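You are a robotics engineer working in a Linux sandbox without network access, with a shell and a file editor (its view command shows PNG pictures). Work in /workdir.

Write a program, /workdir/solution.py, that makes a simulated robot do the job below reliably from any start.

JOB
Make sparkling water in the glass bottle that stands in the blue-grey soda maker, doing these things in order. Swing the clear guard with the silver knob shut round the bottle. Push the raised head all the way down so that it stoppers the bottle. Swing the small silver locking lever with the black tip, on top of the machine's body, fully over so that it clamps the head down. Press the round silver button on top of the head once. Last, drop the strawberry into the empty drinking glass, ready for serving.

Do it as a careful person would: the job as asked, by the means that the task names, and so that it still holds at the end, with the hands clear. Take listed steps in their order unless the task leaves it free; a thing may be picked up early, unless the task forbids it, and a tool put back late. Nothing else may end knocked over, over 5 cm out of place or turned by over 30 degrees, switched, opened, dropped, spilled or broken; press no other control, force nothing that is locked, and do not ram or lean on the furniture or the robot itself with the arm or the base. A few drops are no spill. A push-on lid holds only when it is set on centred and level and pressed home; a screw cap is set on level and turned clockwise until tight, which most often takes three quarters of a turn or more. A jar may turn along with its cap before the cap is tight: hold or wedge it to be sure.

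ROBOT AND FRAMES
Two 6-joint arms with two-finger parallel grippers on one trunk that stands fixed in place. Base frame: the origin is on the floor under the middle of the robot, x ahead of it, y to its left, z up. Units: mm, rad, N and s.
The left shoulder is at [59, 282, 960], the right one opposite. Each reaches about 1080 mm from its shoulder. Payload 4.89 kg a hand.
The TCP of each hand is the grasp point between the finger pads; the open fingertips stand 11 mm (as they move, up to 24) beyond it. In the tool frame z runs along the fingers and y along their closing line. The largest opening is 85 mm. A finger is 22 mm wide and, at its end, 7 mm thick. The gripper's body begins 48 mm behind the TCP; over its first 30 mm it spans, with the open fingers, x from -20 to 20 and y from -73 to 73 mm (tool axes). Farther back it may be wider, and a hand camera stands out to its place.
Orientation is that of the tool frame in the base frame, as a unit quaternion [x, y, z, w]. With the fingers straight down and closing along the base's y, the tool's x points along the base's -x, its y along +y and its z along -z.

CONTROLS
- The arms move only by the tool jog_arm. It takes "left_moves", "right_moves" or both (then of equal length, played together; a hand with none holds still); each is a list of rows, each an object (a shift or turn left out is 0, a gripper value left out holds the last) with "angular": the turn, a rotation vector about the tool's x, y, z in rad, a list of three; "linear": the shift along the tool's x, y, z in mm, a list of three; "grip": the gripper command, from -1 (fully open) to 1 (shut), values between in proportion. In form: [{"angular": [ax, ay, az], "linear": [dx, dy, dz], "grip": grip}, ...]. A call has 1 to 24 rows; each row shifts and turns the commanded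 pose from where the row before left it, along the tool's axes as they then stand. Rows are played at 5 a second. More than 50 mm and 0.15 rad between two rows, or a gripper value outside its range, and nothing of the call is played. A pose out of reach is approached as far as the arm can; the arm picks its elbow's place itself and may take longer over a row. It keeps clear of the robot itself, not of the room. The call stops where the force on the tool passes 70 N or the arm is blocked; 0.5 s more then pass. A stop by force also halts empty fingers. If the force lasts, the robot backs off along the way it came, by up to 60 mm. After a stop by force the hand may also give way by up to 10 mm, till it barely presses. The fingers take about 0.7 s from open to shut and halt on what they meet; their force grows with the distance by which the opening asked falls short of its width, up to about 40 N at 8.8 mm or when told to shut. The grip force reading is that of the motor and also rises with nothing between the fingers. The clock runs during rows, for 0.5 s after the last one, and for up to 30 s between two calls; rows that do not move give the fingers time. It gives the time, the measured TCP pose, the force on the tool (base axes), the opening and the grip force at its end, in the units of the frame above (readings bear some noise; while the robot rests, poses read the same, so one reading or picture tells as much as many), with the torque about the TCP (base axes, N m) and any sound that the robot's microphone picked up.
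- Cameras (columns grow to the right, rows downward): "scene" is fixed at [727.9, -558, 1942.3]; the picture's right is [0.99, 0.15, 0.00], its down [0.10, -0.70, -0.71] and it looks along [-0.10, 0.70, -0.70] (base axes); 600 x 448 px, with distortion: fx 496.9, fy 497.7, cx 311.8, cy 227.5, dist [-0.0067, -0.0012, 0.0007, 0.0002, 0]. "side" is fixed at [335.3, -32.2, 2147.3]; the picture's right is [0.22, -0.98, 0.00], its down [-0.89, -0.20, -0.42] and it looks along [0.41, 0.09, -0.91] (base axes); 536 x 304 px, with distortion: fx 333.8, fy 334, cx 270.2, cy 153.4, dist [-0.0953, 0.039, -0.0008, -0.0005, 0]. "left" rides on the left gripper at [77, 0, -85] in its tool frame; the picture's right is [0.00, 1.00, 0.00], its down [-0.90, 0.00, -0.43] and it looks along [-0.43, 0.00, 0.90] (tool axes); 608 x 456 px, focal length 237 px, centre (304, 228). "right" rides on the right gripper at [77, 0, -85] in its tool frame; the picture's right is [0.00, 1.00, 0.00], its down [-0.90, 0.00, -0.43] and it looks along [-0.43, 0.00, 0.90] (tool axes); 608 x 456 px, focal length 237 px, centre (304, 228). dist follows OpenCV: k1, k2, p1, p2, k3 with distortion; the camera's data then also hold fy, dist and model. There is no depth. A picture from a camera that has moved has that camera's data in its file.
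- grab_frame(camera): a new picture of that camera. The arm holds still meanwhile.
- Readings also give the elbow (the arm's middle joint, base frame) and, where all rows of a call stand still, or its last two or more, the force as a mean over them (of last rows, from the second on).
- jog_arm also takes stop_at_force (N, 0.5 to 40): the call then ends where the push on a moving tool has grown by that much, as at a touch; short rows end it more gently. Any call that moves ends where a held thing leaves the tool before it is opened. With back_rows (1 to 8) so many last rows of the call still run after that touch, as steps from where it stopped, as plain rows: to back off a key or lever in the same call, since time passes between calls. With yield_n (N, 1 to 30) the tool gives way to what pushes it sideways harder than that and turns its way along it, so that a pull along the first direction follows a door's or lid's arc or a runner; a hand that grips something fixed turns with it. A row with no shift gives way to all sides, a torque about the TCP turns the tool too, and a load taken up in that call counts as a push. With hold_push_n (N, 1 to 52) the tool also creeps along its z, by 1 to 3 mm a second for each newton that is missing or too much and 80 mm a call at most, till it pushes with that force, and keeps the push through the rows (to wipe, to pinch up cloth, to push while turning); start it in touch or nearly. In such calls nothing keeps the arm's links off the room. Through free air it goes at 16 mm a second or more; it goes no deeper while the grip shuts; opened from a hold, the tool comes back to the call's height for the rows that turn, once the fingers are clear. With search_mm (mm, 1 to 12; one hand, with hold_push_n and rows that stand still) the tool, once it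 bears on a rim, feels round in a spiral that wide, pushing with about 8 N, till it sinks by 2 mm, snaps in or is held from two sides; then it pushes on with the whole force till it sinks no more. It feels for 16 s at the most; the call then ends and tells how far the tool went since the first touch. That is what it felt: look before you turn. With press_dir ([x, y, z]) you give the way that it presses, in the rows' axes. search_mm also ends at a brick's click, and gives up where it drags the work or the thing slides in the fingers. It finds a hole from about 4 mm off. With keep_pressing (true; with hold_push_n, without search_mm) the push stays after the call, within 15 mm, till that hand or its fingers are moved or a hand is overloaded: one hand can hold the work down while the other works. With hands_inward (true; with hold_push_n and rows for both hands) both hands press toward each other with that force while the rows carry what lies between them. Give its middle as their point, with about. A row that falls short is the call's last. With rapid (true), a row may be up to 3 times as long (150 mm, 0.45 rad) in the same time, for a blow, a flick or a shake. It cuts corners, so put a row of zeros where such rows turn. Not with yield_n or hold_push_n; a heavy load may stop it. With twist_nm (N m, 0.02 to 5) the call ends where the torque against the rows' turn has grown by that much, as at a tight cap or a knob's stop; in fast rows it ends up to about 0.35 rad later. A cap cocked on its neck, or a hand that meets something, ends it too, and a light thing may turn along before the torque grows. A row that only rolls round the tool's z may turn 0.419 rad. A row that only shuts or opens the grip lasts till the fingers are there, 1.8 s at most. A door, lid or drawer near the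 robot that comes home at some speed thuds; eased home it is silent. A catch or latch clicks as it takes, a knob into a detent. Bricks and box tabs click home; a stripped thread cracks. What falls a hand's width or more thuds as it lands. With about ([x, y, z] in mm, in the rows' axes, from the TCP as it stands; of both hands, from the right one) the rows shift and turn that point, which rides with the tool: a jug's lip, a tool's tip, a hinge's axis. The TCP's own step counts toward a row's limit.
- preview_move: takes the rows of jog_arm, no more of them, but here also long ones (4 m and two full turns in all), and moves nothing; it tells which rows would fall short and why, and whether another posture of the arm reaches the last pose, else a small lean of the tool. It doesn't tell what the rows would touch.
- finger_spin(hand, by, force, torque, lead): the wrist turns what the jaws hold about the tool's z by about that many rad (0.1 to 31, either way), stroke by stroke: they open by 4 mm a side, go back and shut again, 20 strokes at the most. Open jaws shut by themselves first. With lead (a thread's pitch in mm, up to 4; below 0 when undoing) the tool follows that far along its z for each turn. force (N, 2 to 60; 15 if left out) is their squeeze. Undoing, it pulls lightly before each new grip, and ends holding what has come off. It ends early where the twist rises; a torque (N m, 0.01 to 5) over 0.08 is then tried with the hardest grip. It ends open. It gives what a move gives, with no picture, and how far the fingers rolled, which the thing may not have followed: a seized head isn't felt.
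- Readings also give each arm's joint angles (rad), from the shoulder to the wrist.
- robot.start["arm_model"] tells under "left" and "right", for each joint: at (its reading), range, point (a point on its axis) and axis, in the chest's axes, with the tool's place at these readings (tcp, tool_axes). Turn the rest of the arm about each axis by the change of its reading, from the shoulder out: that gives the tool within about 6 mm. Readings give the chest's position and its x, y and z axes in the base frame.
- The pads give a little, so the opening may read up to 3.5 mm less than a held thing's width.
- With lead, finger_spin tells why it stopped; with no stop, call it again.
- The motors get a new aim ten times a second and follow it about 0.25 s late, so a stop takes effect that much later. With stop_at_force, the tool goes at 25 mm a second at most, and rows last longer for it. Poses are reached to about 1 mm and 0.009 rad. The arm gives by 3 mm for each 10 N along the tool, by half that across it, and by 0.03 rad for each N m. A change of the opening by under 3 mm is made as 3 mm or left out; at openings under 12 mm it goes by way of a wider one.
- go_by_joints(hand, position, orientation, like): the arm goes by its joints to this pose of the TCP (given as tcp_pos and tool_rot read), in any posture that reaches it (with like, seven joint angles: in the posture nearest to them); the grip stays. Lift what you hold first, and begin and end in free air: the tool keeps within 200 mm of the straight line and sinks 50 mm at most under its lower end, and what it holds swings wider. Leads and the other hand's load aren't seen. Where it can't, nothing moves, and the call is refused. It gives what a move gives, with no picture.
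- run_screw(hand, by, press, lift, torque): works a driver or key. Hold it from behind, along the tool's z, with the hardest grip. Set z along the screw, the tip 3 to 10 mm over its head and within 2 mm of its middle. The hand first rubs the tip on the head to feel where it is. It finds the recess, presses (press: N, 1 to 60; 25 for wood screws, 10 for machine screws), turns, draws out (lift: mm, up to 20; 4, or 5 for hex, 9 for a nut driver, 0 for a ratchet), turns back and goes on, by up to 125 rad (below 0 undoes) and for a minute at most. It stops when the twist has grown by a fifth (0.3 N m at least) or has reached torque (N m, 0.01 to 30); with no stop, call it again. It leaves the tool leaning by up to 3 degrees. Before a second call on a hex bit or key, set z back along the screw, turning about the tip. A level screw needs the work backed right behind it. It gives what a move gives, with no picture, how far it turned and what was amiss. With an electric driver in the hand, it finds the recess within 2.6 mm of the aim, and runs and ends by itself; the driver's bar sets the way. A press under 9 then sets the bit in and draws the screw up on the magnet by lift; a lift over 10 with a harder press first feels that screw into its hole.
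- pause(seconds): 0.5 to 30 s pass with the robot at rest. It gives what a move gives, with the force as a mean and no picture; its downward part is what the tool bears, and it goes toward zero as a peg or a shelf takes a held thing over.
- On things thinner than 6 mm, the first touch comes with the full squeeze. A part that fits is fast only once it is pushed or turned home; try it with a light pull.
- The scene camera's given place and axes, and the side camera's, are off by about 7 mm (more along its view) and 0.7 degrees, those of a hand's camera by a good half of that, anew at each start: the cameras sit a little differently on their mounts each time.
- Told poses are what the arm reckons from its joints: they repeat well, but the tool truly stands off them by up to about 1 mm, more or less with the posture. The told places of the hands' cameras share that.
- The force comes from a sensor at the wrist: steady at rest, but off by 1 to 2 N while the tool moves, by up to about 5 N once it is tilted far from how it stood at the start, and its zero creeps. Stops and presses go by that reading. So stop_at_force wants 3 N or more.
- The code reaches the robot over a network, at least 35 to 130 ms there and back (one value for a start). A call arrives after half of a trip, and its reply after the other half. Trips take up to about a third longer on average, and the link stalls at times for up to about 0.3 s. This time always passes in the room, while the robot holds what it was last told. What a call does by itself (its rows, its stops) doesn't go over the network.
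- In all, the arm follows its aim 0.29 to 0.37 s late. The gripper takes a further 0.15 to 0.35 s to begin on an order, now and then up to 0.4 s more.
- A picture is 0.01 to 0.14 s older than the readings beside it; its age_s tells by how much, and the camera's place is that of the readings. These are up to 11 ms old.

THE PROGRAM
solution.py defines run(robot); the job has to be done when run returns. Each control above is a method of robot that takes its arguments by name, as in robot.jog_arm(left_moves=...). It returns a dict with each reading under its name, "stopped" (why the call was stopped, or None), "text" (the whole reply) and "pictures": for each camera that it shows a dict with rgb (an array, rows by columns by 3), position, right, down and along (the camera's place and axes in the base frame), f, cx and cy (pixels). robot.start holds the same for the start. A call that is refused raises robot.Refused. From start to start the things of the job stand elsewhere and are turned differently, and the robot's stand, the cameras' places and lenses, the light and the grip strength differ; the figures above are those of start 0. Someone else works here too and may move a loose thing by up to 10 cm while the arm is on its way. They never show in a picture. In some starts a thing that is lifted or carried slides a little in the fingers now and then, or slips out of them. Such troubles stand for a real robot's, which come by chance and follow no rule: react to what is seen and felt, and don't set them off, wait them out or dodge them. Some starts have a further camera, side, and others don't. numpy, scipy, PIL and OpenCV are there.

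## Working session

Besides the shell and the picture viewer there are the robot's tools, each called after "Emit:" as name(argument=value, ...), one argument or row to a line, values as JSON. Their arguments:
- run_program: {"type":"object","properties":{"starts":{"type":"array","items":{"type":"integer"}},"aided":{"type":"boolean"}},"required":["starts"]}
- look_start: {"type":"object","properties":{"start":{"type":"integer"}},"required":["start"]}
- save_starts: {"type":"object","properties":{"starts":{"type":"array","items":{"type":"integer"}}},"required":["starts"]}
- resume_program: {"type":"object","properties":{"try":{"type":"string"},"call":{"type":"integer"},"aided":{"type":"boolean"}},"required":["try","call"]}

Start 0 reads:
t: 0.0
left_tcp_pos: [512.6, 281.9, 1229.9]
left_tool_rot: [0.0, 1.0, 0.0, 0.0]
left_force: [0.0, 0.0, 0.0]
left_wrist_torque: [0.0, 0.0, 0.0]
left_finger_gap: 85.3
left_grasp_force: 0.0
left_joint angles: [0.009, -0.066, 0.0, 1.412, 1.346, 1.571, 0.009]
left_elbow: [32.1, 413.2, 1384.0]
right_tcp_pos: [512.9, -281.8, 1229.0]
right_tool_rot: [0.001, 1.0, 0.0, -0.001]
right_force: [0.0, 0.0, 0.0]
right_wrist_torque: [0.0, 0.0, 0.0]
right_finger_gap: 85.3
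right_grasp_force: 0.0
right_joint angles: [0.009, -0.066, 0.0, 1.414, 1.346, 1.571, 0.01]
right_elbow: [32.1, -413.1, 1384.0]
chest position: [0.0, -0.2, 959.9]
chest axes: [[1.0, 0.0, 0.0], [0.0, 1.0, 0.0], [0.0, 0.0, 1.0]]
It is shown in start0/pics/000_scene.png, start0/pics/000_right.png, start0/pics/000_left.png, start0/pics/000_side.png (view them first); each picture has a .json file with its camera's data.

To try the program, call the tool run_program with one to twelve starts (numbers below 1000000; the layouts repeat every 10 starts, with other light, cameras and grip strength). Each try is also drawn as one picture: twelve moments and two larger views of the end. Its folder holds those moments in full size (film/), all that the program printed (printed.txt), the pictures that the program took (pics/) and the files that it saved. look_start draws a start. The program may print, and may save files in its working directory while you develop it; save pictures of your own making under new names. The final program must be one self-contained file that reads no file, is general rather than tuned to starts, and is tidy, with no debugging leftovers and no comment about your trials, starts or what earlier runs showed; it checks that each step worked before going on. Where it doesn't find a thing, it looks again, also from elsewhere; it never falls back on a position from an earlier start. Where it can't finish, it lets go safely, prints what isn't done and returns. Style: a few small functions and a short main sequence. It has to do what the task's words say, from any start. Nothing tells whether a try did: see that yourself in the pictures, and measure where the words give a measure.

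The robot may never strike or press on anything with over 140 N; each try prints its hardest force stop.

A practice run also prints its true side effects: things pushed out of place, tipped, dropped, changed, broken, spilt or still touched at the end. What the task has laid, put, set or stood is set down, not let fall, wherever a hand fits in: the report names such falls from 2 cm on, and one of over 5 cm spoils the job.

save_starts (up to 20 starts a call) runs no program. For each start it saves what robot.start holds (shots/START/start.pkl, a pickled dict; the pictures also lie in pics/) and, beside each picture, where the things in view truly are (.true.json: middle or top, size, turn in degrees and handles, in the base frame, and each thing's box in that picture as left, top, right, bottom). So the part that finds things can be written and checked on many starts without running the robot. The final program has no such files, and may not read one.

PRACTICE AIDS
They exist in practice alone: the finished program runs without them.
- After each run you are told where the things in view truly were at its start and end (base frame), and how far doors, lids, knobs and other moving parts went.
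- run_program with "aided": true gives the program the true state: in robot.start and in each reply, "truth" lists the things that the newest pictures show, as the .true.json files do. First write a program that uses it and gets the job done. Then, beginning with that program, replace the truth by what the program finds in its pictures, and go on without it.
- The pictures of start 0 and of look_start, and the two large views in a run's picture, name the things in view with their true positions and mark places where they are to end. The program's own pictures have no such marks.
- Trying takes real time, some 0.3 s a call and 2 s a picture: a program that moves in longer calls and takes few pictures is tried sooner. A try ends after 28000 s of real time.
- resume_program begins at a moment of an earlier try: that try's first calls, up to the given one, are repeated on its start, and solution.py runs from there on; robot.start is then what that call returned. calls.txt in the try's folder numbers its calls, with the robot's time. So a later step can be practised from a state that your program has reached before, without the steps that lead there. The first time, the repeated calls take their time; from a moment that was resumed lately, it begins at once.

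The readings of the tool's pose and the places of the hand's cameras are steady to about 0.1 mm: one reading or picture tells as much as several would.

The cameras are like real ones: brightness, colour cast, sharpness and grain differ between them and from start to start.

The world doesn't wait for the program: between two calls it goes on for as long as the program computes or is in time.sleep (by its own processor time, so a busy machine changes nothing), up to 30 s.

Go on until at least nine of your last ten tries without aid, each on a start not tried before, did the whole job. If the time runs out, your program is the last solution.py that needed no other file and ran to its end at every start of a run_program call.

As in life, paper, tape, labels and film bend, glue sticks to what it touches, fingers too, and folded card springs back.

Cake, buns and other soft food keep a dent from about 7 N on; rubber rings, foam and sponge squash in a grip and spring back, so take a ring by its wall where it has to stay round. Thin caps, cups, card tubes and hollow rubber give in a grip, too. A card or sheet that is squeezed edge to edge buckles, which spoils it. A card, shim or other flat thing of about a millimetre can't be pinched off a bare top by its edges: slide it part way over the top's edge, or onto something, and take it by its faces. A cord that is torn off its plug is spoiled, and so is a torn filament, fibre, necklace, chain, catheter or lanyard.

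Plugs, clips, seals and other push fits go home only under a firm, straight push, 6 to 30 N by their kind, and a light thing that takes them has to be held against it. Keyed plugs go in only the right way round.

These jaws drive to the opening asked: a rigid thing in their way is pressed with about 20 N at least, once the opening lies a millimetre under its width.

```bash
cd /workdir; ls -laR . | head -50; for f in start0/pics/*.json; do echo $f; cat $f; echo; done
```

```text
.:
total 16
drwxr-xr-x  4 agent agent 4096 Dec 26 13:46 .
drwxr-xr-x 22 root  root  4096 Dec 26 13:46 ..
drwxr-xr-x  2 agent agent 4096 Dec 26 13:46 pics
drwxr-xr-x  3 agent agent 4096 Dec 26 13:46 start0

./pics:
total 8
drwxr-xr-x 2 agent agent 4096 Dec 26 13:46 .
drwxr-xr-x 4 agent agent 4096 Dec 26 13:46 ..

./start0:
total 12
drwxr-xr-x 3 agent agent 4096 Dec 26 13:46 .
drwxr-xr-x 4 agent agent 4096 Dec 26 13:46 ..
drwxr-xr-x 2 agent agent 4096 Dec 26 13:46 pics

./start0/pics:
total 1476
drwxr-xr-x 2 agent agent   4096 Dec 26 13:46 .
drwxr-xr-x 3 agent agent   4096 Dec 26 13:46 ..
-rw-r--r-- 1 agent agent    190 Jan  1  1970 000_left.json
-rw-r--r-- 1 agent agent 433986 Jan  1  1970 000_left.png
-rw-r--r-- 1 agent agent    193 Jan  1  1970 000_right.json
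-rw-r--r-- 1 agent agent 358998 Jan  1  1970 000_right.png
-rw-r--r-- 1 agent agent    273 Jan  1  1970 000_scene.json
-rw-r--r-- 1 agent agent 423372 Jan  1  1970 000_scene.png
-rw-r--r-- 1 agent agent    273 Jan  1  1970 000_side.json
-rw-r--r-- 1 agent agent 264051 Jan  1  1970 000_side.png
start0/pics/000_left.json
{"position": [434.9, 282.4, 1313.5], "right": [0.0, 1.0, 0.0013], "down": [0.9022, -0.0005, 0.4312], "along": [0.4312, 0.0011, -0.9022], "f": 237.2, "cx": 304.0, "cy": 228.0, "age_s": 0.019}
start0/pics/000_right.json
{"position": [435.8, -281.6, 1314.3], "right": [0.001, 1.0, 0.0022], "down": [0.9031, -0.0018, 0.4295], "along": [0.4295, 0.0016, -0.9031], "f": 237.2, "cx": 304.0, "cy": 228.0, "age_s": 0.034}
start0/pics/000_scene.json
{"position": [727.9, -558.0, 1942.3], "right": [0.9892, 0.1468, 0.0], "down": [0.1034, -0.6966, -0.71], "along": [-0.1042, 0.7023, -0.7042], "f": 496.9, "cx": 311.8, "cy": 227.5, "fy": 497.7, "dist": [-0.0067, -0.0012, 0.0007, 0.0002, 0], "model": "radial", "age_s": 0.074}
start0/pics/000_side.json
{"position": [335.3, -32.2, 2147.3], "right": [0.2166, -0.9763, 0.0], "down": [-0.8875, -0.197, -0.4165], "along": [0.4067, 0.0902, -0.9091], "f": 333.8, "cx": 270.2, "cy": 153.4, "fy": 334.0, "dist": [-0.0953, 0.039, -0.0008, -0.0005, 0], "model": "radial", "age_s": 0.11}
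```

View /workdir/start0/pics/000_scene.png

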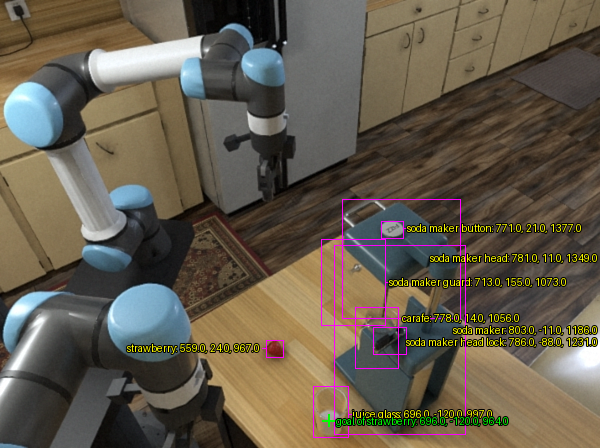

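View /workdir/start0/pics/000_right.png

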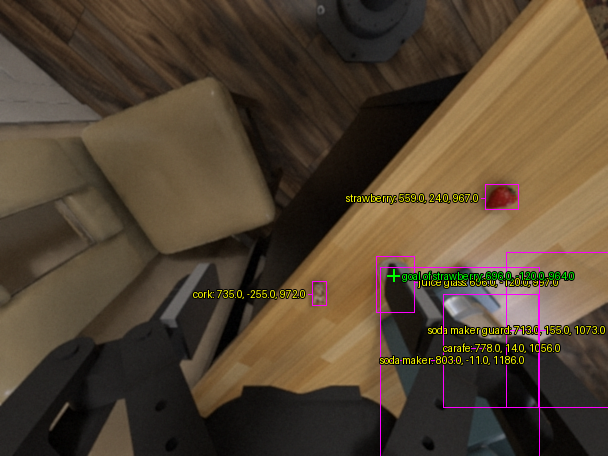

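View /workdir/start0/pics/000_left.png

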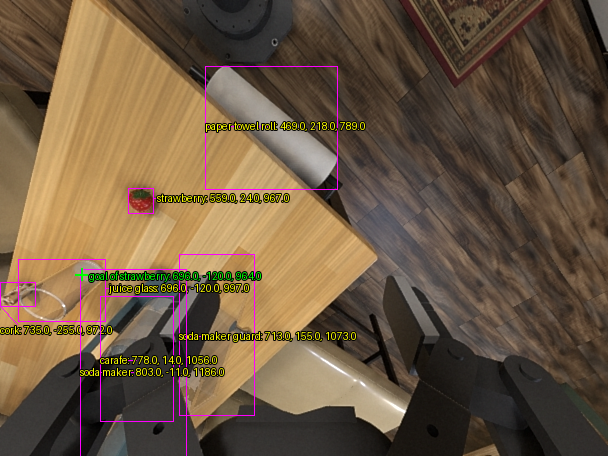

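View /workdir/start0/pics/000_side.png

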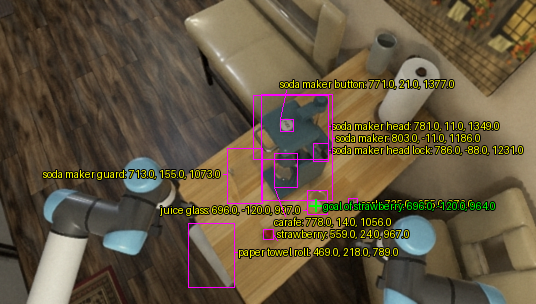

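Emit:
save_starts(
  starts=[0,1,2,3,4,5,6,7,8,9,10,11,12,13,14,15,16,17,18,19],
)

```text
shots/0: start.pkl, pics/000_scene.true.json, pics/000_right.true.json, pics/000_left.true.json, pics/000_side.true.json
shots/1: start.pkl, pics/000_scene.true.json, pics/000_right.true.json, pics/000_left.true.json, pics/000_side.true.json
shots/2: start.pkl, pics/000_scene.true.json, pics/000_right.true.json, pics/000_left.true.json, pics/000_side.true.json
shots/3: start.pkl, pics/000_scene.true.json, pics/000_right.true.json, pics/000_left.true.json, pics/000_side.true.json
shots/4: start.pkl, pics/000_scene.true.json, pics/000_right.true.json, pics/000_left.true.json, pics/000_side.true.json
shots/5: start.pkl, pics/000_scene.true.json, pics/000_right.true.json, pics/000_left.true.json, pics/000_side.true.json
shots/6: start.pkl, pics/000_scene.true.json, pics/000_right.true.json, pics/000_left.true.json, pics/000_side.true.json
shots/7: start.pkl, pics/000_scene.true.json, pics/000_right.true.json, pics/000_left.true.json, pics/000_side.true.json
shots/8: start.pkl, pics/000_scene.true.json, pics/000_right.true.json, pics/000_left.true.json, pics/000_side.true.json
shots/9: start.pkl, pics/000_scene.true.json, pics/000_right.true.json, pics/000_left.true.json, pics/000_side.true.json
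shots/10: start.pkl, pics/000_scene.true.json, pics/000_right.true.json, pics/000_left.true.json, pics/000_side.true.json
shots/11: start.pkl, pics/000_scene.true.json, pics/000_right.true.json, pics/000_left.true.json, pics/000_side.true.json
shots/12: start.pkl, pics/000_scene.true.json, pics/000_right.true.json, pics/000_left.true.json, pics/000_side.true.json
shots/13: start.pkl, pics/000_scene.true.json, pics/000_right.true.json, pics/000_left.true.json, pics/000_side.true.json
shots/14: start.pkl, pics/000_scene.true.json, pics/000_right.true.json, pics/000_left.true.json, pics/000_side.true.json
shots/15: start.pkl, pics/000_scene.true.json, pics/000_right.true.json, pics/000_left.true.json, pics/000_side.true.json
shots/16: start.pkl, pics/000_scene.true.json, pics/000_right.true.json, pics/000_left.true.json, pics/000_side.true.json
shots/17: start.pkl, pics/000_scene.true.json, pics/000_right.true.json, pics/000_left.true.json, pics/000_side.true.json
shots/18: start.pkl, pics/000_scene.true.json, pics/000_right.true.json, pics/000_left.true.json, pics/000_side.true.json
shots/19: start.pkl, pics/000_scene.true.json, pics/000_right.true.json, pics/000_left.true.json, pics/000_side.true.json
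```

```bash
cd /workdir; ls -R shots | head -40; nproc; free -g; python3 -c "import cv2, scipy, numpy, PIL; print(cv2.__version__, scipy.__version__, numpy.__version__, PIL.__version__)"; pip list 2>/dev/null | head -60
```

```text
shots:
0
1
10
11
12
13
14
15
16
17
18
19
2
3
4
5
6
7
8
9

shots/0:
pics
start.pkl

shots/0/pics:
000_left.json
000_left.png
000_left.true.json
000_right.json
000_right.png
000_right.true.json
000_scene.json
000_scene.png
000_scene.true.json
000_side.json
000_side.png
000_side.true.json

2
               total        used        free      shared  buff/cache   available
Mem:               3           0           3           0           0           3
Swap:              0           0           0
4.12.0 1.16.1 2.3.5 12.3.0
```

```bash
cd /workdir; cat shots/0/pics/000_scene.true.json; echo; python3 -c "
import pickle, pprint
s=pickle.load(open('shots/0/start.pkl','rb'))
for k,v in s.items():
    if k=='pictures':
        for c,p in v.items(): print(c,{a:(b if a!='rgb' else b.shape) for a,b in p.items()})
    else: print(k, v)
"
```

```text
{"time_s": 0.0, "things": [{"name": "soda maker guard", "centre": [713.0, 155.0, 1073.0], "handles": [[721.0, 196.0, 1072.0]], "moves": "turns", "axis": [0.0, 0.0, -1.0], "pivot": [781.0, 102.0, 952.0], "now": 90.0, "shut_open": [0.0, 120.0], "box": [321, 239, 385, 325]}, {"name": "soda maker head", "centre": [781.0, 11.0, 1349.0], "handles": [[712.0, 80.0, 1364.0]], "moves": "slides", "axis": [0.0, 0.0, 1.0], "now": 153.7, "shut_open": [0.0, 155.0], "box": [342, 199, 460, 318]}, {"name": "soda maker head lock", "centre": [786.0, -88.0, 1231.0], "handles": [[774.0, -100.0, 1242.0]], "moves": "turns", "axis": [0.0, 0.0, 1.0], "pivot": [803.0, -71.0, 1227.0], "now": 90.0, "shut_open": [0.0, 90.0], "box": [373,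 327, 406, 354]}, {"name": "soda maker button", "centre": [771.0, 21.0, 1377.0], "handles": [[771.0, 21.0, 1380.0]], "moves": "slides", "axis": [0.0, 0.0, -1.0], "now": -0.0, "shut_open": [0.0, 2.0], "box": [381, 221, 403, 238]}, {"name": "strawberry", "centre": [559.0, 24.0, 967.0], "size": [39.0, 34.0, 29.0], "yaw": 152.0, "tilt": 0, "foot_top_z": [952.0, 981.0], "box": [266, 340, 283, 357]}, {"name": "juice glass", "centre": [696.0, -120.0, 997.0], "size": [66.0, 64.0, 90.0], "yaw": 71.0, "tilt": 0, "foot_top_z": [952.0, 1042.0], "box": [313, 386, 348, 437]}, {"name": "cork", "centre": [735.0, -255.0, 972.0], "size": [24.0, 24.0, 40.0], "yaw": 135.0, "tilt": 0, "foot_top_z": [952.0, 992.0]}, {"name": "carafe", "centre": [778.0, 14.0, 1056.0], "size": [82.0, 82.0, 172.0], "yaw": -135.0, "tilt": 0, "foot_top_z": [970.0, 1142.0], "box": [355, 307, 398, 368]}, {"name": "soda maker", "centre": [803.0, -11.0, 1186.0], "size": [130.0, 200.0, 468.0], "yaw": -135.0, "tilt": 0, "foot_top_z": [952.0, 1420.0], "box": [334, 245, 465, 434]}, {"name": "paper towel roll", "centre": [469.0, 218.0, 789.0], "size": [88.0, 88.0, 270.0], "yaw": 142.0, "tilt": 90, "foot_top_z": [745.0, 833.0]}]}
stopped None
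text t: 0.0
left_tcp_pos: [512.6, 281.9, 1229.9]
left_tool_rot: [0.0, 1.0, 0.0, 0.0]
left_force: [0.0, 0.0, 0.0]
left_wrist_torque: [0.0, 0.0, 0.0]
left_finger_gap: 85.3
left_grasp_force: 0.0
left_joint angles: [0.009, -0.066, 0.0, 1.412, 1.346, 1.571, 0.009]
left_elbow: [32.1, 413.2, 1384.0]
right_tcp_pos: [512.9, -281.8, 1229.0]
right_tool_rot: [0.001, 1.0, 0.0, -0.001]
right_force: [0.0, 0.0, 0.0]
right_wrist_torque: [0.0, 0.0, 0.0]
right_finger_gap: 85.3
right_grasp_force: 0.0
right_joint angles: [0.009, -0.066, 0.0, 1.414, 1.346, 1.571, 0.01]
right_elbow: [32.1, -413.1, 1384.0]
chest position: [0.0, -0.2, 959.9]
chest axes: [[1.0, 0.0, 0.0], [0.0, 1.0, 0.0], [0.0, 0.0, 1.0]]
t 0.0
left_tcp_pos [512.6, 281.9, 1229.9]
left_tool_rot [0.0, 1.0, 0.0, 0.0]
left_force [0.0, 0.0, 0.0]
left_wrist_torque [0.0, 0.0, 0.0]
left_finger_gap 85.3
left_grasp_force 0.0
left_joint angles [0.009, -0.066, 0.0, 1.412, 1.346, 1.571, 0.009]
left_elbow [32.1, 413.2, 1384.0]
right_tcp_pos [512.9, -281.8, 1229.0]
right_tool_rot [0.001, 1.0, 0.0, -0.001]
right_force [0.0, 0.0, 0.0]
right_wrist_torque [0.0, 0.0, 0.0]
right_finger_gap 85.3
right_grasp_force 0.0
right_joint angles [0.009, -0.066, 0.0, 1.414, 1.346, 1.571, 0.01]
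right_elbow [32.1, -413.1, 1384.0]
chest position [0.0, -0.2, 959.9]
chest axes [[1.0, 0.0, 0.0], [0.0, 1.0, 0.0], [0.0, 0.0, 1.0]]
scene {'position': array([ 727.9, -558. , 1942.3]), 'right': array([0.9892, 0.1468, 0.    ]), 'down': array([ 0.1034, -0.6966, -0.71  ]), 'along': array([-0.1042,  0.7023, -0.7042]), 'f': 496.9, 'cx': 311.8, 'cy': 227.5, 'fy': 497.7, 'dist': array([-0.0067, -0.0012,  0.0007,  0.0002,  0.    ]), 'model': 'radial', 'age_s': 0.074, 'rgb': (448, 600, 3)}
right {'position': array([ 435.8, -281.6, 1314.3]), 'right': array([0.001 , 1.    , 0.0022]), 'down': array([ 0.9031, -0.0018,  0.4295]), 'along': array([ 0.4295,  0.0016, -0.9031]), 'f': 237.2, 'cx': 304.0, 'cy': 228.0, 'age_s': 0.034, 'rgb': (456, 608, 3)}
left {'position': array([ 434.9,  282.4, 1313.5]), 'right': array([0.    , 1.    , 0.0013]), 'down': array([ 9.022e-01, -5.000e-04,  4.312e-01]), 'along': array([ 0.4312,  0.0011, -0.9022]), 'f': 237.2, 'cx': 304.0, 'cy': 228.0, 'age_s': 0.019, 'rgb': (456, 608, 3)}
side {'position': array([ 335.3,  -32.2, 2147.3]), 'right': array([ 0.2166, -0.9763,  0.    ]), 'down': array([-0.8875, -0.197 , -0.4165]), 'along': array([ 0.4067,  0.0902, -0.9091]), 'f': 333.8, 'cx': 270.2, 'cy': 153.4, 'fy': 334.0, 'dist': array([-0.0953,  0.039 , -0.0008, -0.0005,  0.    ]), 'model': 'radial', 'age_s': 0.11, 'rgb': (304, 536, 3)}
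arm_model {'left': {'at': [0.0089, -0.06685, 0.0, 1.41197, 1.34582, 1.57062, 0.00873], 'range': [[-2.96706, 2.96706], [-1.65806, 1.95477], [0.0, 0.0], [0.03491, 2.86234], [-1.15192, 4.76475], [-2.96706, 2.96706], [-3.05433, 3.05433]], 'point': [[60.0, 420.0, 0.0], [58.8, 282.0, 0.0], [58.8, 282.0, 0.0], [31.6, 413.2, 424.1], [413.6, 409.8, 511.7], [412.5, 282.9, 511.7], [512.6, 282.0, 411.8]], 'axis': [[0.0, 0.0, -1.0], [0.0089, 1.0, 0.0], [0.0, 0.0, 0.0], [0.0089, 1.0, 0.0], [-0.0089, -1.0, 0.0], [1.0, -0.0089, 0.0006], [-0.0006, 0.0001, 1.0]], 'slides': [False, False, False, False, False, False, False], 'tcp': [512.6, 281.9, 269.7], 'tool_axes': [[-1.0, 0.0001, -0.0006], [0.0001, 1.0, -0.0001], [0.0006, -0.0001, -1.0]]}, 'right': {'at': [0.00855, -0.06597, 0.0, 1.41319, 1.34565, 1.5701, 0.00977], 'range': [[-2.96706, 2.96706], [-1.65806, 1.95477], [0.0, 0.0], [0.03491, 2.86234], [-1.15192, 4.76475], [-2.96706, 2.96706], [-3.05433, 3.05433]], 'point': [[60.0, -420.0, 0.0], [58.8, -282.0, 0.0], [58.8, -282.0, 0.0], [31.9, -413.2, 424.1], [414.1, -410.0, 511.0], [413.0, -283.0, 511.0], [512.9, -282.0, 410.9]], 'axis': [[0.0, 0.0, 1.0], [-0.0086, 1.0, 0.0], [0.0, 0.0, 0.0], [-0.0086, 1.0, 0.0], [0.0086, -1.0, 0.0], [-1.0, -0.0086, 0.0015], [-0.0015, 0.0007, -1.0]], 'slides': [False, False, False, False, False, False, False], 'tcp': [512.7, -281.9, 268.8], 'tool_axes': [[-1.0, 0.0011, 0.0015], [0.0011, 1.0, 0.0007], [-0.0015, 0.0007, -1.0]]}}
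```

```bash
cd /workdir; python3 -c "
import json,glob,pickle
for i in range(20):
    d={}
    for f in glob.glob(f'shots/{i}/pics/*.true.json'):
        j=json.load(open(f))
        L=j if isinstance(j,list) else j.get('things',j)
        for t in L: d[t['name']]=t
    s=pickle.load(open(f'shots/{i}/start.pkl','rb'))
    print('---',i,list(s['pictures']), s['left_tcp_pos'], s['right_tcp_pos'], s['chest position'])
    if i<10:
      for k in sorted(d): print('  ',{a:b for a,b in d[k].items() if a!='box'})
"
```

```text
--- 0 ['scene', 'right', 'left', 'side'] [512.6, 281.9, 1229.9] [512.9, -281.8, 1229.0] [0.0, -0.2, 959.9]
   {'name': 'carafe', 'centre': [778.0, 14.0, 1056.0], 'size': [82.0, 82.0, 172.0], 'yaw': -135.0, 'tilt': 0, 'foot_top_z': [970.0, 1142.0]}
   {'name': 'cork', 'centre': [735.0, -255.0, 972.0], 'size': [24.0, 24.0, 40.0], 'yaw': 135.0, 'tilt': 0, 'foot_top_z': [952.0, 992.0]}
   {'name': 'juice glass', 'centre': [696.0, -120.0, 997.0], 'size': [66.0, 64.0, 90.0], 'yaw': 71.0, 'tilt': 0, 'foot_top_z': [952.0, 1042.0]}
   {'name': 'paper towel roll', 'centre': [469.0, 218.0, 789.0], 'size': [88.0, 88.0, 270.0], 'yaw': 142.0, 'tilt': 90, 'foot_top_z': [745.0, 833.0]}
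   {'name': 'soda maker', 'centre': [803.0, -11.0, 1186.0], 'size': [130.0, 200.0, 468.0], 'yaw': -135.0, 'tilt': 0, 'foot_top_z': [952.0, 1420.0]}
   {'name': 'soda maker button', 'centre': [771.0, 21.0, 1377.0], 'handles': [[771.0, 21.0, 1380.0]], 'moves': 'slides', 'axis': [0.0, 0.0, -1.0], 'now': -0.0, 'shut_open': [0.0, 2.0]}
   {'name': 'soda maker guard', 'centre': [713.0, 155.0, 1073.0], 'handles': [[721.0, 196.0, 1072.0]], 'moves': 'turns', 'axis': [0.0, 0.0, -1.0], 'pivot': [781.0, 102.0, 952.0], 'now': 90.0, 'shut_open': [0.0, 120.0]}
   {'name': 'soda maker head', 'centre': [781.0, 11.0, 1349.0], 'handles': [[712.0, 80.0, 1364.0]], 'moves': 'slides', 'axis': [0.0, 0.0, 1.0], 'now': 153.7, 'shut_open': [0.0, 155.0]}
   {'name': 'soda maker head lock', 'centre': [786.0, -88.0, 1231.0], 'handles': [[774.0, -100.0, 1242.0]], 'moves': 'turns', 'axis': [0.0, 0.0, 1.0], 'pivot': [803.0, -71.0, 1227.0], 'now': 90.0, 'shut_open': [0.0, 90.0]}
   {'name': 'strawberry', 'centre': [559.0, 24.0, 967.0], 'size': [39.0, 34.0, 29.0], 'yaw': 152.0, 'tilt': 0, 'foot_top_z': [952.0, 981.0]}
--- 1 ['scene', 'right', 'left', 'side'] [513.1, 282.3, 1229.0] [512.9, -281.9, 1229.4] [0.1, 0.1, 960.0]
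   {'name': 'carafe', 'centre': [742.0, 49.0, 1056.0], 'size': [82.0, 82.0, 172.0], 'yaw': -135.0, 'tilt': 0, 'foot_top_z': [970.0, 1142.0]}
   {'name': 'cork', 'centre': [700.0, -219.0, 972.0], 'size': [24.0, 24.0, 40.0], 'yaw': 135.0, 'tilt': 0, 'foot_top_z': [952.0, 992.0]}
   {'name': 'juice glass', 'centre': [585.0, -45.0, 997.0], 'size': [66.0, 64.0, 90.0], 'yaw': -169.0, 'tilt': 0, 'foot_top_z': [952.0, 1042.0]}
   {'name': 'paper towel roll', 'centre': [433.0, 253.0, 789.0], 'size': [88.0, 88.0, 270.0], 'yaw': 142.0, 'tilt': 90, 'foot_top_z': [745.0, 833.0]}
   {'name': 'soda maker', 'centre': [767.0, 25.0, 1186.0], 'size': [130.0, 200.0, 468.0], 'yaw': -135.0, 'tilt': 0, 'foot_top_z': [952.0, 1420.0]}
   {'name': 'soda maker button', 'centre': [735.0, 57.0, 1377.0], 'handles': [[735.0, 57.0, 1380.0]], 'moves': 'slides', 'axis': [0.0, 0.0, -1.0], 'now': -0.0, 'shut_open': [0.0, 2.0]}
   {'name': 'soda maker guard', 'centre': [677.0, 190.0, 1073.0], 'handles': [[685.0, 231.0, 1072.0]], 'moves': 'turns', 'axis': [0.0, 0.0, -1.0], 'pivot': [745.0, 137.0, 952.0], 'now': 90.0, 'shut_open': [0.0, 120.0]}
   {'name': 'soda maker head', 'centre': [745.0, 47.0, 1349.0], 'handles': [[677.0, 115.0, 1364.0]], 'moves': 'slides', 'axis': [0.0, 0.0, 1.0], 'now': 153.7, 'shut_open': [0.0, 155.0]}
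   {'name': 'soda maker head lock', 'centre': [750.0, -53.0, 1231.0], 'handles': [[738.0, -65.0, 1242.0]], 'moves': 'turns', 'axis': [0.0, 0.0, 1.0], 'pivot': [768.0, -35.0, 1227.0], 'now': 90.0, 'shut_open': [0.0, 90.0]}
   {'name': 'strawberry', 'centre': [499.0, 74.0, 967.0], 'size': [39.0, 34.0, 29.0], 'yaw': 79.0, 'tilt': 0, 'foot_top_z': [952.0, 981.0]}
--- 2 ['scene', 'right', 'left', 'side'] [512.9, 281.8, 1229.3] [512.6, -282.0, 1229.7] [-0.2, 0.1, 959.8]
   {'name': 'carafe', 'centre': [707.0, 14.0, 1056.0], 'size': [82.0, 82.0, 172.0], 'yaw': -135.0, 'tilt': 0, 'foot_top_z': [970.0, 1142.0]}
   {'name': 'cork', 'centre': [665.0, -255.0, 972.0], 'size': [24.0, 24.0, 40.0], 'yaw': 135.0, 'tilt': 0, 'foot_top_z': [952.0, 992.0]}
   {'name': 'juice glass', 'centre': [611.0, -92.0, 997.0], 'size': [66.0, 64.0, 90.0], 'yaw': 65.0, 'tilt': 0, 'foot_top_z': [952.0, 1042.0]}
   {'name': 'soda maker', 'centre': [732.0, -11.0, 1186.0], 'size': [130.0, 200.0, 468.0], 'yaw': -135.0, 'tilt': 0, 'foot_top_z': [952.0, 1420.0]}
   {'name': 'soda maker button', 'centre': [700.0, 21.0, 1377.0], 'handles': [[700.0, 21.0, 1380.0]], 'moves': 'slides', 'axis': [0.0, 0.0, -1.0], 'now': -0.0, 'shut_open': [0.0, 2.0]}
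   {'name': 'soda maker guard', 'centre': [642.0, 155.0, 1073.0], 'handles': [[650.0, 196.0, 1072.0]], 'moves': 'turns', 'axis': [0.0, 0.0, -1.0], 'pivot': [710.0, 102.0, 952.0], 'now': 90.0, 'shut_open': [0.0, 120.0]}
   {'name': 'soda maker head', 'centre': [710.0, 11.0, 1349.0], 'handles': [[641.0, 80.0, 1364.0]], 'moves': 'slides', 'axis': [0.0, 0.0, 1.0], 'now': 153.7, 'shut_open': [0.0, 155.0]}
   {'name': 'soda maker head lock', 'centre': [715.0, -88.0, 1231.0], 'handles': [[703.0, -100.0, 1242.0]], 'moves': 'turns', 'axis': [0.0, 0.0, 1.0], 'pivot': [733.0, -71.0, 1227.0], 'now': 90.0, 'shut_open': [0.0, 90.0]}
   {'name': 'strawberry', 'centre': [436.0, -3.0, 967.0], 'size': [39.0, 34.0, 29.0], 'yaw': -173.0, 'tilt': 0, 'foot_top_z': [952.0, 981.0]}
--- 3 ['scene', 'right', 'left', 'side'] [513.0, 282.2, 1229.3] [512.6, -282.2, 1229.8] [-0.2, 0.1, 959.9]
   {'name': 'carafe', 'centre': [707.0, 14.0, 1056.0], 'size': [82.0, 82.0, 172.0], 'yaw': -135.0, 'tilt': 0, 'foot_top_z': [970.0, 1142.0]}
   {'name': 'cork', 'centre': [665.0, -255.0, 972.0], 'size': [24.0, 24.0, 40.0], 'yaw': 135.0, 'tilt': 0, 'foot_top_z': [952.0, 992.0]}
   {'name': 'juice glass', 'centre': [464.0, -23.0, 997.0], 'size': [66.0, 64.0, 90.0], 'yaw': -60.0, 'tilt': 0, 'foot_top_z': [952.0, 1042.0]}
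   {'name': 'soda maker', 'centre': [732.0, -11.0, 1186.0], 'size': [130.0, 200.0, 468.0], 'yaw': -135.0, 'tilt': 0, 'foot_top_z': [952.0, 1420.0]}
   {'name': 'soda maker button', 'centre': [700.0, 21.0, 1377.0], 'handles': [[700.0, 21.0, 1380.0]], 'moves': 'slides', 'axis': [0.0, 0.0, -1.0], 'now': -0.0, 'shut_open': [0.0, 2.0]}
   {'name': 'soda maker guard', 'centre': [642.0, 155.0, 1073.0], 'handles': [[650.0, 196.0, 1072.0]], 'moves': 'turns', 'axis': [0.0, 0.0, -1.0], 'pivot': [710.0, 102.0, 952.0], 'now': 90.0, 'shut_open': [0.0, 120.0]}
   {'name': 'soda maker head', 'centre': [710.0, 11.0, 1349.0], 'handles': [[641.0, 80.0, 1364.0]], 'moves': 'slides', 'axis': [0.0, 0.0, 1.0], 'now': 153.7, 'shut_open': [0.0, 155.0]}
   {'name': 'soda maker head lock', 'centre': [715.0, -88.0, 1231.0], 'handles': [[703.0, -100.0, 1242.0]], 'moves': 'turns', 'axis': [0.0, 0.0, 1.0], 'pivot': [733.0, -71.0, 1227.0], 'now': 90.0, 'shut_open': [0.0, 90.0]}
   {'name': 'strawberry', 'centre': [598.0, -21.0, 967.0], 'size': [39.0, 34.0, 29.0], 'yaw': -74.0, 'tilt': 0, 'foot_top_z': [952.0, 981.0]}
--- 4 ['scene', 'right', 'left', 'side'] [513.1, 282.3, 1229.5] [513.0, -282.2, 1229.1] [0.0, 0.0, 959.9]
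   {'name': 'carafe', 'centre': [813.0, 49.0, 1056.0], 'size': [82.0, 82.0, 172.0], 'yaw': -135.0, 'tilt': 0, 'foot_top_z': [970.0, 1142.0]}
   {'name': 'cork', 'centre': [771.0, -219.0, 972.0], 'size': [24.0, 24.0, 40.0], 'yaw': 135.0, 'tilt': 0, 'foot_top_z': [952.0, 992.0]}
   {'name': 'juice glass', 'centre': [797.0, -114.0, 997.0], 'size': [66.0, 64.0, 90.0], 'yaw': 87.0, 'tilt': 0, 'foot_top_z': [952.0, 1042.0]}
   {'name': 'paper towel roll', 'centre': [504.0, 253.0, 789.0], 'size': [88.0, 88.0, 270.0], 'yaw': 142.0, 'tilt': 90, 'foot_top_z': [745.0, 833.0]}
   {'name': 'soda maker button', 'centre': [806.0, 57.0, 1377.0], 'handles': [[806.0, 57.0, 1380.0]], 'moves': 'slides', 'axis': [0.0, 0.0, -1.0], 'now': -0.0, 'shut_open': [0.0, 2.0]}
   {'name': 'soda maker guard', 'centre': [748.0, 190.0, 1073.0], 'handles': [[756.0, 231.0, 1072.0]], 'moves': 'turns', 'axis': [0.0, 0.0, -1.0], 'pivot': [816.0, 137.0, 952.0], 'now': 90.0, 'shut_open': [0.0, 120.0]}
   {'name': 'soda maker head', 'centre': [816.0, 47.0, 1349.0], 'handles': [[747.0, 115.0, 1364.0]], 'moves': 'slides', 'axis': [0.0, 0.0, 1.0], 'now': 153.7, 'shut_open': [0.0, 155.0]}
   {'name': 'soda maker head lock', 'centre': [821.0, -53.0, 1231.0], 'handles': [[809.0, -65.0, 1242.0]], 'moves': 'turns', 'axis': [0.0, 0.0, 1.0], 'pivot': [839.0, -35.0, 1227.0], 'now': 90.0, 'shut_open': [0.0, 90.0]}
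   {'name': 'strawberry', 'centre': [601.0, 71.0, 967.0], 'size': [39.0, 34.0, 29.0], 'yaw': 106.0, 'tilt': 0, 'foot_top_z': [952.0, 981.0]}
--- 5 ['scene', 'right', 'left', 'side'] [512.7, 282.1, 1229.7] [512.5, -282.0, 1230.2] [0.0, -0.0, 959.9]
   {'name': 'carafe', 'centre': [742.0, -21.0, 1056.0], 'size': [82.0, 82.0, 172.0], 'yaw': -135.0, 'tilt': 0, 'foot_top_z': [970.0, 1142.0]}
   {'name': 'cork', 'centre': [700.0, -290.0, 972.0], 'size': [24.0, 24.0, 40.0], 'yaw': 135.0, 'tilt': 0, 'foot_top_z': [952.0, 992.0]}
   {'name': 'juice glass', 'centre': [684.0, -145.0, 997.0], 'size': [66.0, 64.0, 90.0], 'yaw': -175.0, 'tilt': 0, 'foot_top_z': [952.0, 1042.0]}
   {'name': 'soda maker', 'centre': [767.0, -46.0, 1186.0], 'size': [130.0, 200.0, 468.0], 'yaw': -135.0, 'tilt': 0, 'foot_top_z': [952.0, 1420.0]}
   {'name': 'soda maker button', 'centre': [735.0, -14.0, 1377.0], 'handles': [[735.0, -14.0, 1380.0]], 'moves': 'slides', 'axis': [0.0, 0.0, -1.0], 'now': -0.0, 'shut_open': [0.0, 2.0]}
   {'name': 'soda maker guard', 'centre': [677.0, 120.0, 1073.0], 'handles': [[685.0, 161.0, 1072.0]], 'moves': 'turns', 'axis': [0.0, 0.0, -1.0], 'pivot': [745.0, 66.0, 952.0], 'now': 90.0, 'shut_open': [0.0, 120.0]}
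   {'name': 'soda maker head', 'centre': [745.0, -24.0, 1349.0], 'handles': [[677.0, 45.0, 1364.0]], 'moves': 'slides', 'axis': [0.0, 0.0, 1.0], 'now': 153.7, 'shut_open': [0.0, 155.0]}
   {'name': 'soda maker head lock', 'centre': [750.0, -124.0, 1231.0], 'handles': [[738.0, -136.0, 1242.0]], 'moves': 'turns', 'axis': [0.0, 0.0, 1.0], 'pivot': [768.0, -106.0, 1227.0], 'now': 90.0, 'shut_open': [0.0, 90.0]}
   {'name': 'strawberry', 'centre': [608.0, 58.0, 967.0], 'size': [39.0, 34.0, 29.0], 'yaw': 154.0, 'tilt': 0, 'foot_top_z': [952.0, 981.0]}
--- 6 ['scene', 'right', 'left', 'side'] [512.7, 282.0, 1229.7] [512.8, -282.1, 1229.8] [-0.2, -0.1, 960.1]
   {'name': 'carafe', 'centre': [672.0, 49.0, 1056.0], 'size': [82.0, 82.0, 172.0], 'yaw': -135.0, 'tilt': 0, 'foot_top_z': [970.0, 1142.0]}
   {'name': 'cork', 'centre': [629.0, -219.0, 972.0], 'size': [24.0, 24.0, 40.0], 'yaw': 135.0, 'tilt': 0, 'foot_top_z': [952.0, 992.0]}
   {'name': 'juice glass', 'centre': [695.0, -145.0, 997.0], 'size': [66.0, 64.0, 90.0], 'yaw': -27.0, 'tilt': 0, 'foot_top_z': [952.0, 1042.0]}
   {'name': 'soda maker', 'centre': [697.0, 25.0, 1186.0], 'size': [130.0, 200.0, 468.0], 'yaw': -135.0, 'tilt': 0, 'foot_top_z': [952.0, 1420.0]}
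   {'name': 'soda maker button', 'centre': [665.0, 57.0, 1377.0], 'handles': [[665.0, 57.0, 1380.0]], 'moves': 'slides', 'axis': [0.0, 0.0, -1.0], 'now': -0.0, 'shut_open': [0.0, 2.0]}
   {'name': 'soda maker guard', 'centre': [607.0, 190.0, 1073.0], 'handles': [[614.0, 231.0, 1072.0]], 'moves': 'turns', 'axis': [0.0, 0.0, -1.0], 'pivot': [675.0, 137.0, 952.0], 'now': 90.0, 'shut_open': [0.0, 120.0]}
   {'name': 'soda maker head', 'centre': [675.0, 47.0, 1349.0], 'handles': [[606.0, 115.0, 1364.0]], 'moves': 'slides', 'axis': [0.0, 0.0, 1.0], 'now': 153.7, 'shut_open': [0.0, 155.0]}
   {'name': 'soda maker head lock', 'centre': [679.0, -53.0, 1231.0], 'handles': [[668.0, -65.0, 1242.0]], 'moves': 'turns', 'axis': [0.0, 0.0, 1.0], 'pivot': [697.0, -35.0, 1227.0], 'now': 90.0, 'shut_open': [0.0, 90.0]}
   {'name': 'strawberry', 'centre': [521.0, 169.0, 967.0], 'size': [39.0, 34.0, 29.0], 'yaw': -166.0, 'tilt': 0, 'foot_top_z': [952.0, 981.0]}
--- 7 ['scene', 'right', 'left', 'side'] [513.1, 281.2, 1229.5] [512.7, -282.1, 1229.6] [0.0, 0.0, 960.0]
   {'name': 'carafe', 'centre': [742.0, -21.0, 1056.0], 'size': [82.0, 82.0, 172.0], 'yaw': -135.0, 'tilt': 0, 'foot_top_z': [970.0, 1142.0]}
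   {'name': 'cork', 'centre': [700.0, -290.0, 972.0], 'size': [24.0, 24.0, 40.0], 'yaw': 135.0, 'tilt': 0, 'foot_top_z': [952.0, 992.0]}
   {'name': 'juice glass', 'centre': [502.0, -57.0, 997.0], 'size': [66.0, 64.0, 90.0], 'yaw': -126.0, 'tilt': 0, 'foot_top_z': [952.0, 1042.0]}
   {'name': 'soda maker', 'centre': [767.0, -46.0, 1186.0], 'size': [130.0, 200.0, 468.0], 'yaw': -135.0, 'tilt': 0, 'foot_top_z': [952.0, 1420.0]}
   {'name': 'soda maker button', 'centre': [735.0, -14.0, 1377.0], 'handles': [[735.0, -14.0, 1380.0]], 'moves': 'slides', 'axis': [0.0, 0.0, -1.0], 'now': -0.0, 'shut_open': [0.0, 2.0]}
   {'name': 'soda maker guard', 'centre': [677.0, 120.0, 1073.0], 'handles': [[685.0, 161.0, 1072.0]], 'moves': 'turns', 'axis': [0.0, 0.0, -1.0], 'pivot': [745.0, 66.0, 952.0], 'now': 90.0, 'shut_open': [0.0, 120.0]}
   {'name': 'soda maker head', 'centre': [745.0, -24.0, 1349.0], 'handles': [[677.0, 45.0, 1364.0]], 'moves': 'slides', 'axis': [0.0, 0.0, 1.0], 'now': 153.7, 'shut_open': [0.0, 155.0]}
   {'name': 'soda maker head lock', 'centre': [750.0, -124.0, 1231.0], 'handles': [[738.0, -136.0, 1242.0]], 'moves': 'turns', 'axis': [0.0, 0.0, 1.0], 'pivot': [768.0, -106.0, 1227.0], 'now': 90.0, 'shut_open': [0.0, 90.0]}
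   {'name': 'strawberry', 'centre': [556.0, -153.0, 967.0], 'size': [39.0, 34.0, 29.0], 'yaw': -118.0, 'tilt': 0, 'foot_top_z': [952.0, 981.0]}
--- 8 ['scene', 'right', 'left', 'side'] [512.6, 282.1, 1229.6] [513.0, -282.0, 1229.3] [-0.1, 0.2, 959.9]
   {'name': 'carafe', 'centre': [742.0, -21.0, 1056.0], 'size': [82.0, 82.0, 172.0], 'yaw': -135.0, 'tilt': 0, 'foot_top_z': [970.0, 1142.0]}
   {'name': 'cork', 'centre': [700.0, -290.0, 972.0], 'size': [24.0, 24.0, 40.0], 'yaw': 135.0, 'tilt': 0, 'foot_top_z': [952.0, 992.0]}
   {'name': 'juice glass', 'centre': [748.0, -218.0, 997.0], 'size': [66.0, 64.0, 90.0], 'yaw': 60.0, 'tilt': 0, 'foot_top_z': [952.0, 1042.0]}
   {'name': 'soda maker', 'centre': [767.0, -46.0, 1186.0], 'size': [130.0, 200.0, 468.0], 'yaw': -135.0, 'tilt': 0, 'foot_top_z': [952.0, 1420.0]}
   {'name': 'soda maker button', 'centre': [735.0, -14.0, 1377.0], 'handles': [[735.0, -14.0, 1380.0]], 'moves': 'slides', 'axis': [0.0, 0.0, -1.0], 'now': -0.0, 'shut_open': [0.0, 2.0]}
   {'name': 'soda maker guard', 'centre': [677.0, 120.0, 1073.0], 'handles': [[685.0, 161.0, 1072.0]], 'moves': 'turns', 'axis': [0.0, 0.0, -1.0], 'pivot': [745.0, 66.0, 952.0], 'now': 90.0, 'shut_open': [0.0, 120.0]}
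   {'name': 'soda maker head', 'centre': [745.0, -24.0, 1349.0], 'handles': [[677.0, 45.0, 1364.0]], 'moves': 'slides', 'axis': [0.0, 0.0, 1.0], 'now': 153.7, 'shut_open': [0.0, 155.0]}
   {'name': 'soda maker head lock', 'centre': [750.0, -124.0, 1231.0], 'handles': [[738.0, -136.0, 1242.0]], 'moves': 'turns', 'axis': [0.0, 0.0, 1.0], 'pivot': [768.0, -106.0, 1227.0], 'now': 90.0, 'shut_open': [0.0, 90.0]}
   {'name': 'strawberry', 'centre': [441.0, 37.0, 967.0], 'size': [39.0, 34.0, 29.0], 'yaw': 123.0, 'tilt': 0, 'foot_top_z': [952.0, 981.0]}
--- 9 ['scene', 'right', 'left', 'side'] [512.4, 281.9, 1229.6] [512.8, -282.1, 1229.4] [-0.2, 0.0, 959.9]
   {'name': 'carafe', 'centre': [742.0, -21.0, 1056.0], 'size': [82.0, 82.0, 172.0], 'yaw': -135.0, 'tilt': 0, 'foot_top_z': [970.0, 1142.0]}
   {'name': 'cork', 'centre': [700.0, -290.0, 972.0], 'size': [24.0, 24.0, 40.0], 'yaw': 135.0, 'tilt': 0, 'foot_top_z': [952.0, 992.0]}
   {'name': 'juice glass', 'centre': [614.0, -179.0, 997.0], 'size': [66.0, 64.0, 90.0], 'yaw': -146.0, 'tilt': 0, 'foot_top_z': [952.0, 1042.0]}
   {'name': 'soda maker', 'centre': [767.0, -46.0, 1186.0], 'size': [130.0, 200.0, 468.0], 'yaw': -135.0, 'tilt': 0, 'foot_top_z': [952.0, 1420.0]}
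   {'name': 'soda maker button', 'centre': [735.0, -14.0, 1377.0], 'handles': [[735.0, -14.0, 1380.0]], 'moves': 'slides', 'axis': [0.0, 0.0, -1.0], 'now': -0.0, 'shut_open': [0.0, 2.0]}
   {'name': 'soda maker guard', 'centre': [677.0, 120.0, 1073.0], 'handles': [[685.0, 161.0, 1072.0]], 'moves': 'turns', 'axis': [0.0, 0.0, -1.0], 'pivot': [745.0, 66.0, 952.0], 'now': 90.0, 'shut_open': [0.0, 120.0]}
   {'name': 'soda maker head', 'centre': [745.0, -24.0, 1349.0], 'handles': [[677.0, 45.0, 1364.0]], 'moves': 'slides', 'axis': [0.0, 0.0, 1.0], 'now': 153.7, 'shut_open': [0.0, 155.0]}
   {'name': 'soda maker head lock', 'centre': [750.0, -124.0, 1231.0], 'handles': [[738.0, -136.0, 1242.0]], 'moves': 'turns', 'axis': [0.0, 0.0, 1.0], 'pivot': [768.0, -106.0, 1227.0], 'now': 90.0, 'shut_open': [0.0, 90.0]}
   {'name': 'strawberry', 'centre': [570.0, 28.0, 967.0], 'size': [39.0, 34.0, 29.0], 'yaw': -80.0, 'tilt': 0, 'foot_top_z': [952.0, 981.0]}
--- 10 ['scene', 'right', 'left', 'side'] [513.2, 281.8, 1228.8] [512.8, -282.1, 1229.5] [-0.1, 0.1, 959.9]
--- 11 ['scene', 'right', 'left', 'side'] [512.6, 281.9, 1229.4] [513.0, -282.0, 1229.5] [-0.2, 0.0, 959.9]
--- 12 ['scene', 'right', 'left', 'side'] [512.9, 281.9, 1229.2] [512.6, -281.8, 1229.4] [-0.0, 0.1, 960.1]
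--- 13 ['scene', 'right', 'left', 'side'] [512.7, 281.9, 1229.5] [512.8, -281.9, 1229.6] [-0.1, -0.0, 960.0]
--- 14 ['scene', 'right', 'left', 'side'] [512.3, 282.4, 1229.7] [512.8, -282.2, 1229.5] [0.1, -0.0, 960.0]
--- 15 ['scene', 'right', 'left', 'side'] [513.0, 282.0, 1229.8] [512.5, -281.3, 1229.6] [0.2, -0.0, 960.0]
--- 16 ['scene', 'right', 'left', 'side'] [512.3, 281.9, 1229.5] [512.8, -282.0, 1229.7] [0.1, 0.0, 960.0]
--- 17 ['scene', 'right', 'left', 'side'] [512.7, 282.0, 1229.4] [513.1, -281.4, 1228.5] [-0.1, 0.0, 959.9]
--- 18 ['scene', 'right', 'left', 'side'] [513.0, 282.3, 1229.1] [513.0, -282.4, 1229.0] [-0.0, 0.2, 959.9]
--- 19 ['scene', 'right', 'left', 'side'] [512.9, 282.0, 1229.5] [512.7, -282.0, 1229.8] [0.0, -0.2, 960.0]
```

```bash
cd /workdir; mkdir -p w; python3 -c "
import json,glob,pickle
import numpy as np
from PIL import Image
for i in range(20):
    d={}
    for f in glob.glob(f'shots/{i}/pics/*.true.json'):
        for t in json.load(open(f))['things']: d[t['name']]=t
    s=pickle.load(open(f'shots/{i}/start.pkl','rb'))
    p=s['pictures']
    print(i,[ (k[:6],d[k]['centre'][:2]) for k in ['carafe','juice glass','strawberry']], d['carafe']['yaw'], [(c,p[c]['position'].round().tolist(),p[c]['rgb'].shape[:2],p[c]['f']) for c in ('scene','side')], p['left']['f'],p['right']['f'])
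for cam in ['scene','side','left','right']:
    ims=[Image.open(f'shots/{i}/pics/000_{cam}.png').convert('RGB') for i in range(12)]
    W=max(i.width for i in ims);H=max(i.height for i in ims)
    M=Image.new('RGB',(W*4,H*3))
    for k,im in enumerate(ims): M.paste(im,((k%4)*W,(k//4)*H))
    M.save(f'w/m_{cam}.png'); print(M.size)
"
```

```text
0 [('carafe', [778.0, 14.0]), ('juice ', [696.0, -120.0]), ('strawb', [559.0, 24.0])] -135.0 [('scene', [728.0, -558.0, 1942.0], (448, 600), 496.9), ('side', [335.0, -32.0, 2147.0], (304, 536), 333.8)] 237.2 237.2
1 [('carafe', [742.0, 49.0]), ('juice ', [585.0, -45.0]), ('strawb', [499.0, 74.0])] -135.0 [('scene', [551.0, -499.0, 1988.0], (448, 600), 564.2), ('side', [275.0, 44.0, 2129.0], (304, 536), 293.3)] 237.2 237.2
2 [('carafe', [707.0, 14.0]), ('juice ', [611.0, -92.0]), ('strawb', [436.0, -3.0])] -135.0 [('scene', [692.0, -553.0, 1920.0], (448, 600), 504.6), ('side', [292.0, -35.0, 2132.0], (304, 536), 319.1)] 237.2 237.2
3 [('carafe', [707.0, 14.0]), ('juice ', [464.0, -23.0]), ('strawb', [598.0, -21.0])] -135.0 [('scene', [1172.0, 453.0, 2215.0], (448, 600), 609.3), ('side', [446.0, -172.0, 2150.0], (304, 536), 375.9)] 237.2 237.2
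4 [('carafe', [813.0, 49.0]), ('juice ', [797.0, -114.0]), ('strawb', [601.0, 71.0])] -135.0 [('scene', [853.0, -686.0, 1766.0], (448, 600), 420.9), ('side', [402.0, -1.0, 2154.0], (304, 536), 350.1)] 237.2 237.2
5 [('carafe', [742.0, -21.0]), ('juice ', [684.0, -145.0]), ('strawb', [608.0, 58.0])] -135.0 [('scene', [471.0, -502.0, 2008.0], (448, 600), 536.3), ('side', [557.0, 78.0, 2164.0], (304, 536), 371.1)] 237.2 237.2
6 [('carafe', [672.0, 49.0]), ('juice ', [695.0, -145.0]), ('strawb', [521.0, 169.0])] -135.0 [('scene', [594.0, -567.0, 1932.0], (448, 600), 446.9), ('side', [312.0, 247.0, 2094.0], (304, 536), 320.9)] 237.2 237.2
7 [('carafe', [742.0, -21.0]), ('juice ', [502.0, -57.0]), ('strawb', [556.0, -153.0])] -135.0 [('scene', [727.0, -659.0, 1844.0], (448, 600), 449.1), ('side', [508.0, 96.0, 2166.0], (304, 536), 375.9)] 237.2 237.2
8 [('carafe', [742.0, -21.0]), ('juice ', [748.0, -218.0]), ('strawb', [441.0, 37.0])] -135.0 [('scene', [788.0, -751.0, 1747.0], (448, 600), 398.0), ('side', [440.0, -165.0, 2152.0], (304, 536), 369.7)] 237.2 237.2
9 [('carafe', [742.0, -21.0]), ('juice ', [614.0, -179.0]), ('strawb', [570.0, 28.0])] -135.0 [('scene', [627.0, -548.0, 1983.0], (448, 600), 501.8), ('side', [301.0, -72.0, 2140.0], (304, 536), 300.0)] 237.2 237.2
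10 [('carafe', [778.0, 14.0]), ('juice ', [696.0, -120.0]), ('strawb', [559.0, 24.0])] -135.0 [('scene', [609.0, -612.0, 1909.0], (448, 600), 439.0), ('side', [596.0, 91.0, 2175.0], (304, 536), 375.9)] 237.2 237.2
11 [('carafe', [742.0, 49.0]), ('juice ', [585.0, -45.0]), ('strawb', [499.0, 74.0])] -135.0 [('scene', [647.0, -662.0, 1805.0], (448, 600), 461.2), ('side', [493.0, -195.0, 2141.0], (304, 536), 375.9)] 237.2 237.2
12 [('carafe', [707.0, 14.0]), ('juice ', [611.0, -92.0]), ('strawb', [436.0, -3.0])] -135.0 [('scene', [870.0, -590.0, 1793.0], (448, 600), 444.0), ('side', [527.0, 99.0, 2161.0], (304, 536), 375.9)] 237.2 237.2
13 [('carafe', [707.0, 14.0]), ('juice ', [464.0, -23.0]), ('strawb', [598.0, -21.0])] -135.0 [('scene', [890.0, -584.0, 1802.0], (448, 600), 470.3), ('side', [465.0, -243.0, 2133.0], (304, 536), 375.9)] 237.2 237.2
14 [('carafe', [813.0, 49.0]), ('juice ', [797.0, -114.0]), ('strawb', [601.0, 71.0])] -135.0 [('scene', [646.0, -551.0, 1974.0], (448, 600), 490.5), ('side', [541.0, 52.0, 2175.0], (304, 536), 375.9)] 237.2 237.2
15 [('carafe', [742.0, -21.0]), ('juice ', [684.0, -145.0]), ('strawb', [608.0, 58.0])] -135.0 [('scene', [550.0, -544.0, 1980.0], (448, 600), 511.5), ('side', [520.0, 67.0, 2164.0], (304, 536), 356.4)] 237.2 237.2
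16 [('carafe', [672.0, 49.0]), ('juice ', [695.0, -145.0]), ('strawb', [521.0, 169.0])] -135.0 [('scene', [656.0, -641.0, 1841.0], (448, 600), 417.2), ('side', [307.0, -28.0, 2129.0], (304, 536), 341.6)] 237.2 237.2
17 [('carafe', [742.0, -21.0]), ('juice ', [502.0, -57.0]), ('strawb', [556.0, -153.0])] -135.0 [('scene', [860.0, -645.0, 1794.0], (448, 600), 434.3), ('side', [469.0, -233.0, 2142.0], (304, 536), 375.9)] 237.2 237.2
18 [('carafe', [742.0, -21.0]), ('juice ', [748.0, -218.0]), ('strawb', [441.0, 37.0])] -135.0 [('scene', [90.0, -671.0, 2220.0], (448, 600), 609.3), ('side', [307.0, 30.0, 2124.0], (304, 536), 311.7)] 237.2 237.2
19 [('carafe', [742.0, -21.0]), ('juice ', [614.0, -179.0]), ('strawb', [570.0, 28.0])] -135.0 [('scene', [605.0, -514.0, 2012.0], (448, 600), 521.4), ('side', [224.0, 54.0, 2113.0], (304, 536), 325.5)] 237.2 237.2
(2400, 1344)
(2144, 912)
(2432, 1368)
(2432, 1368)
```

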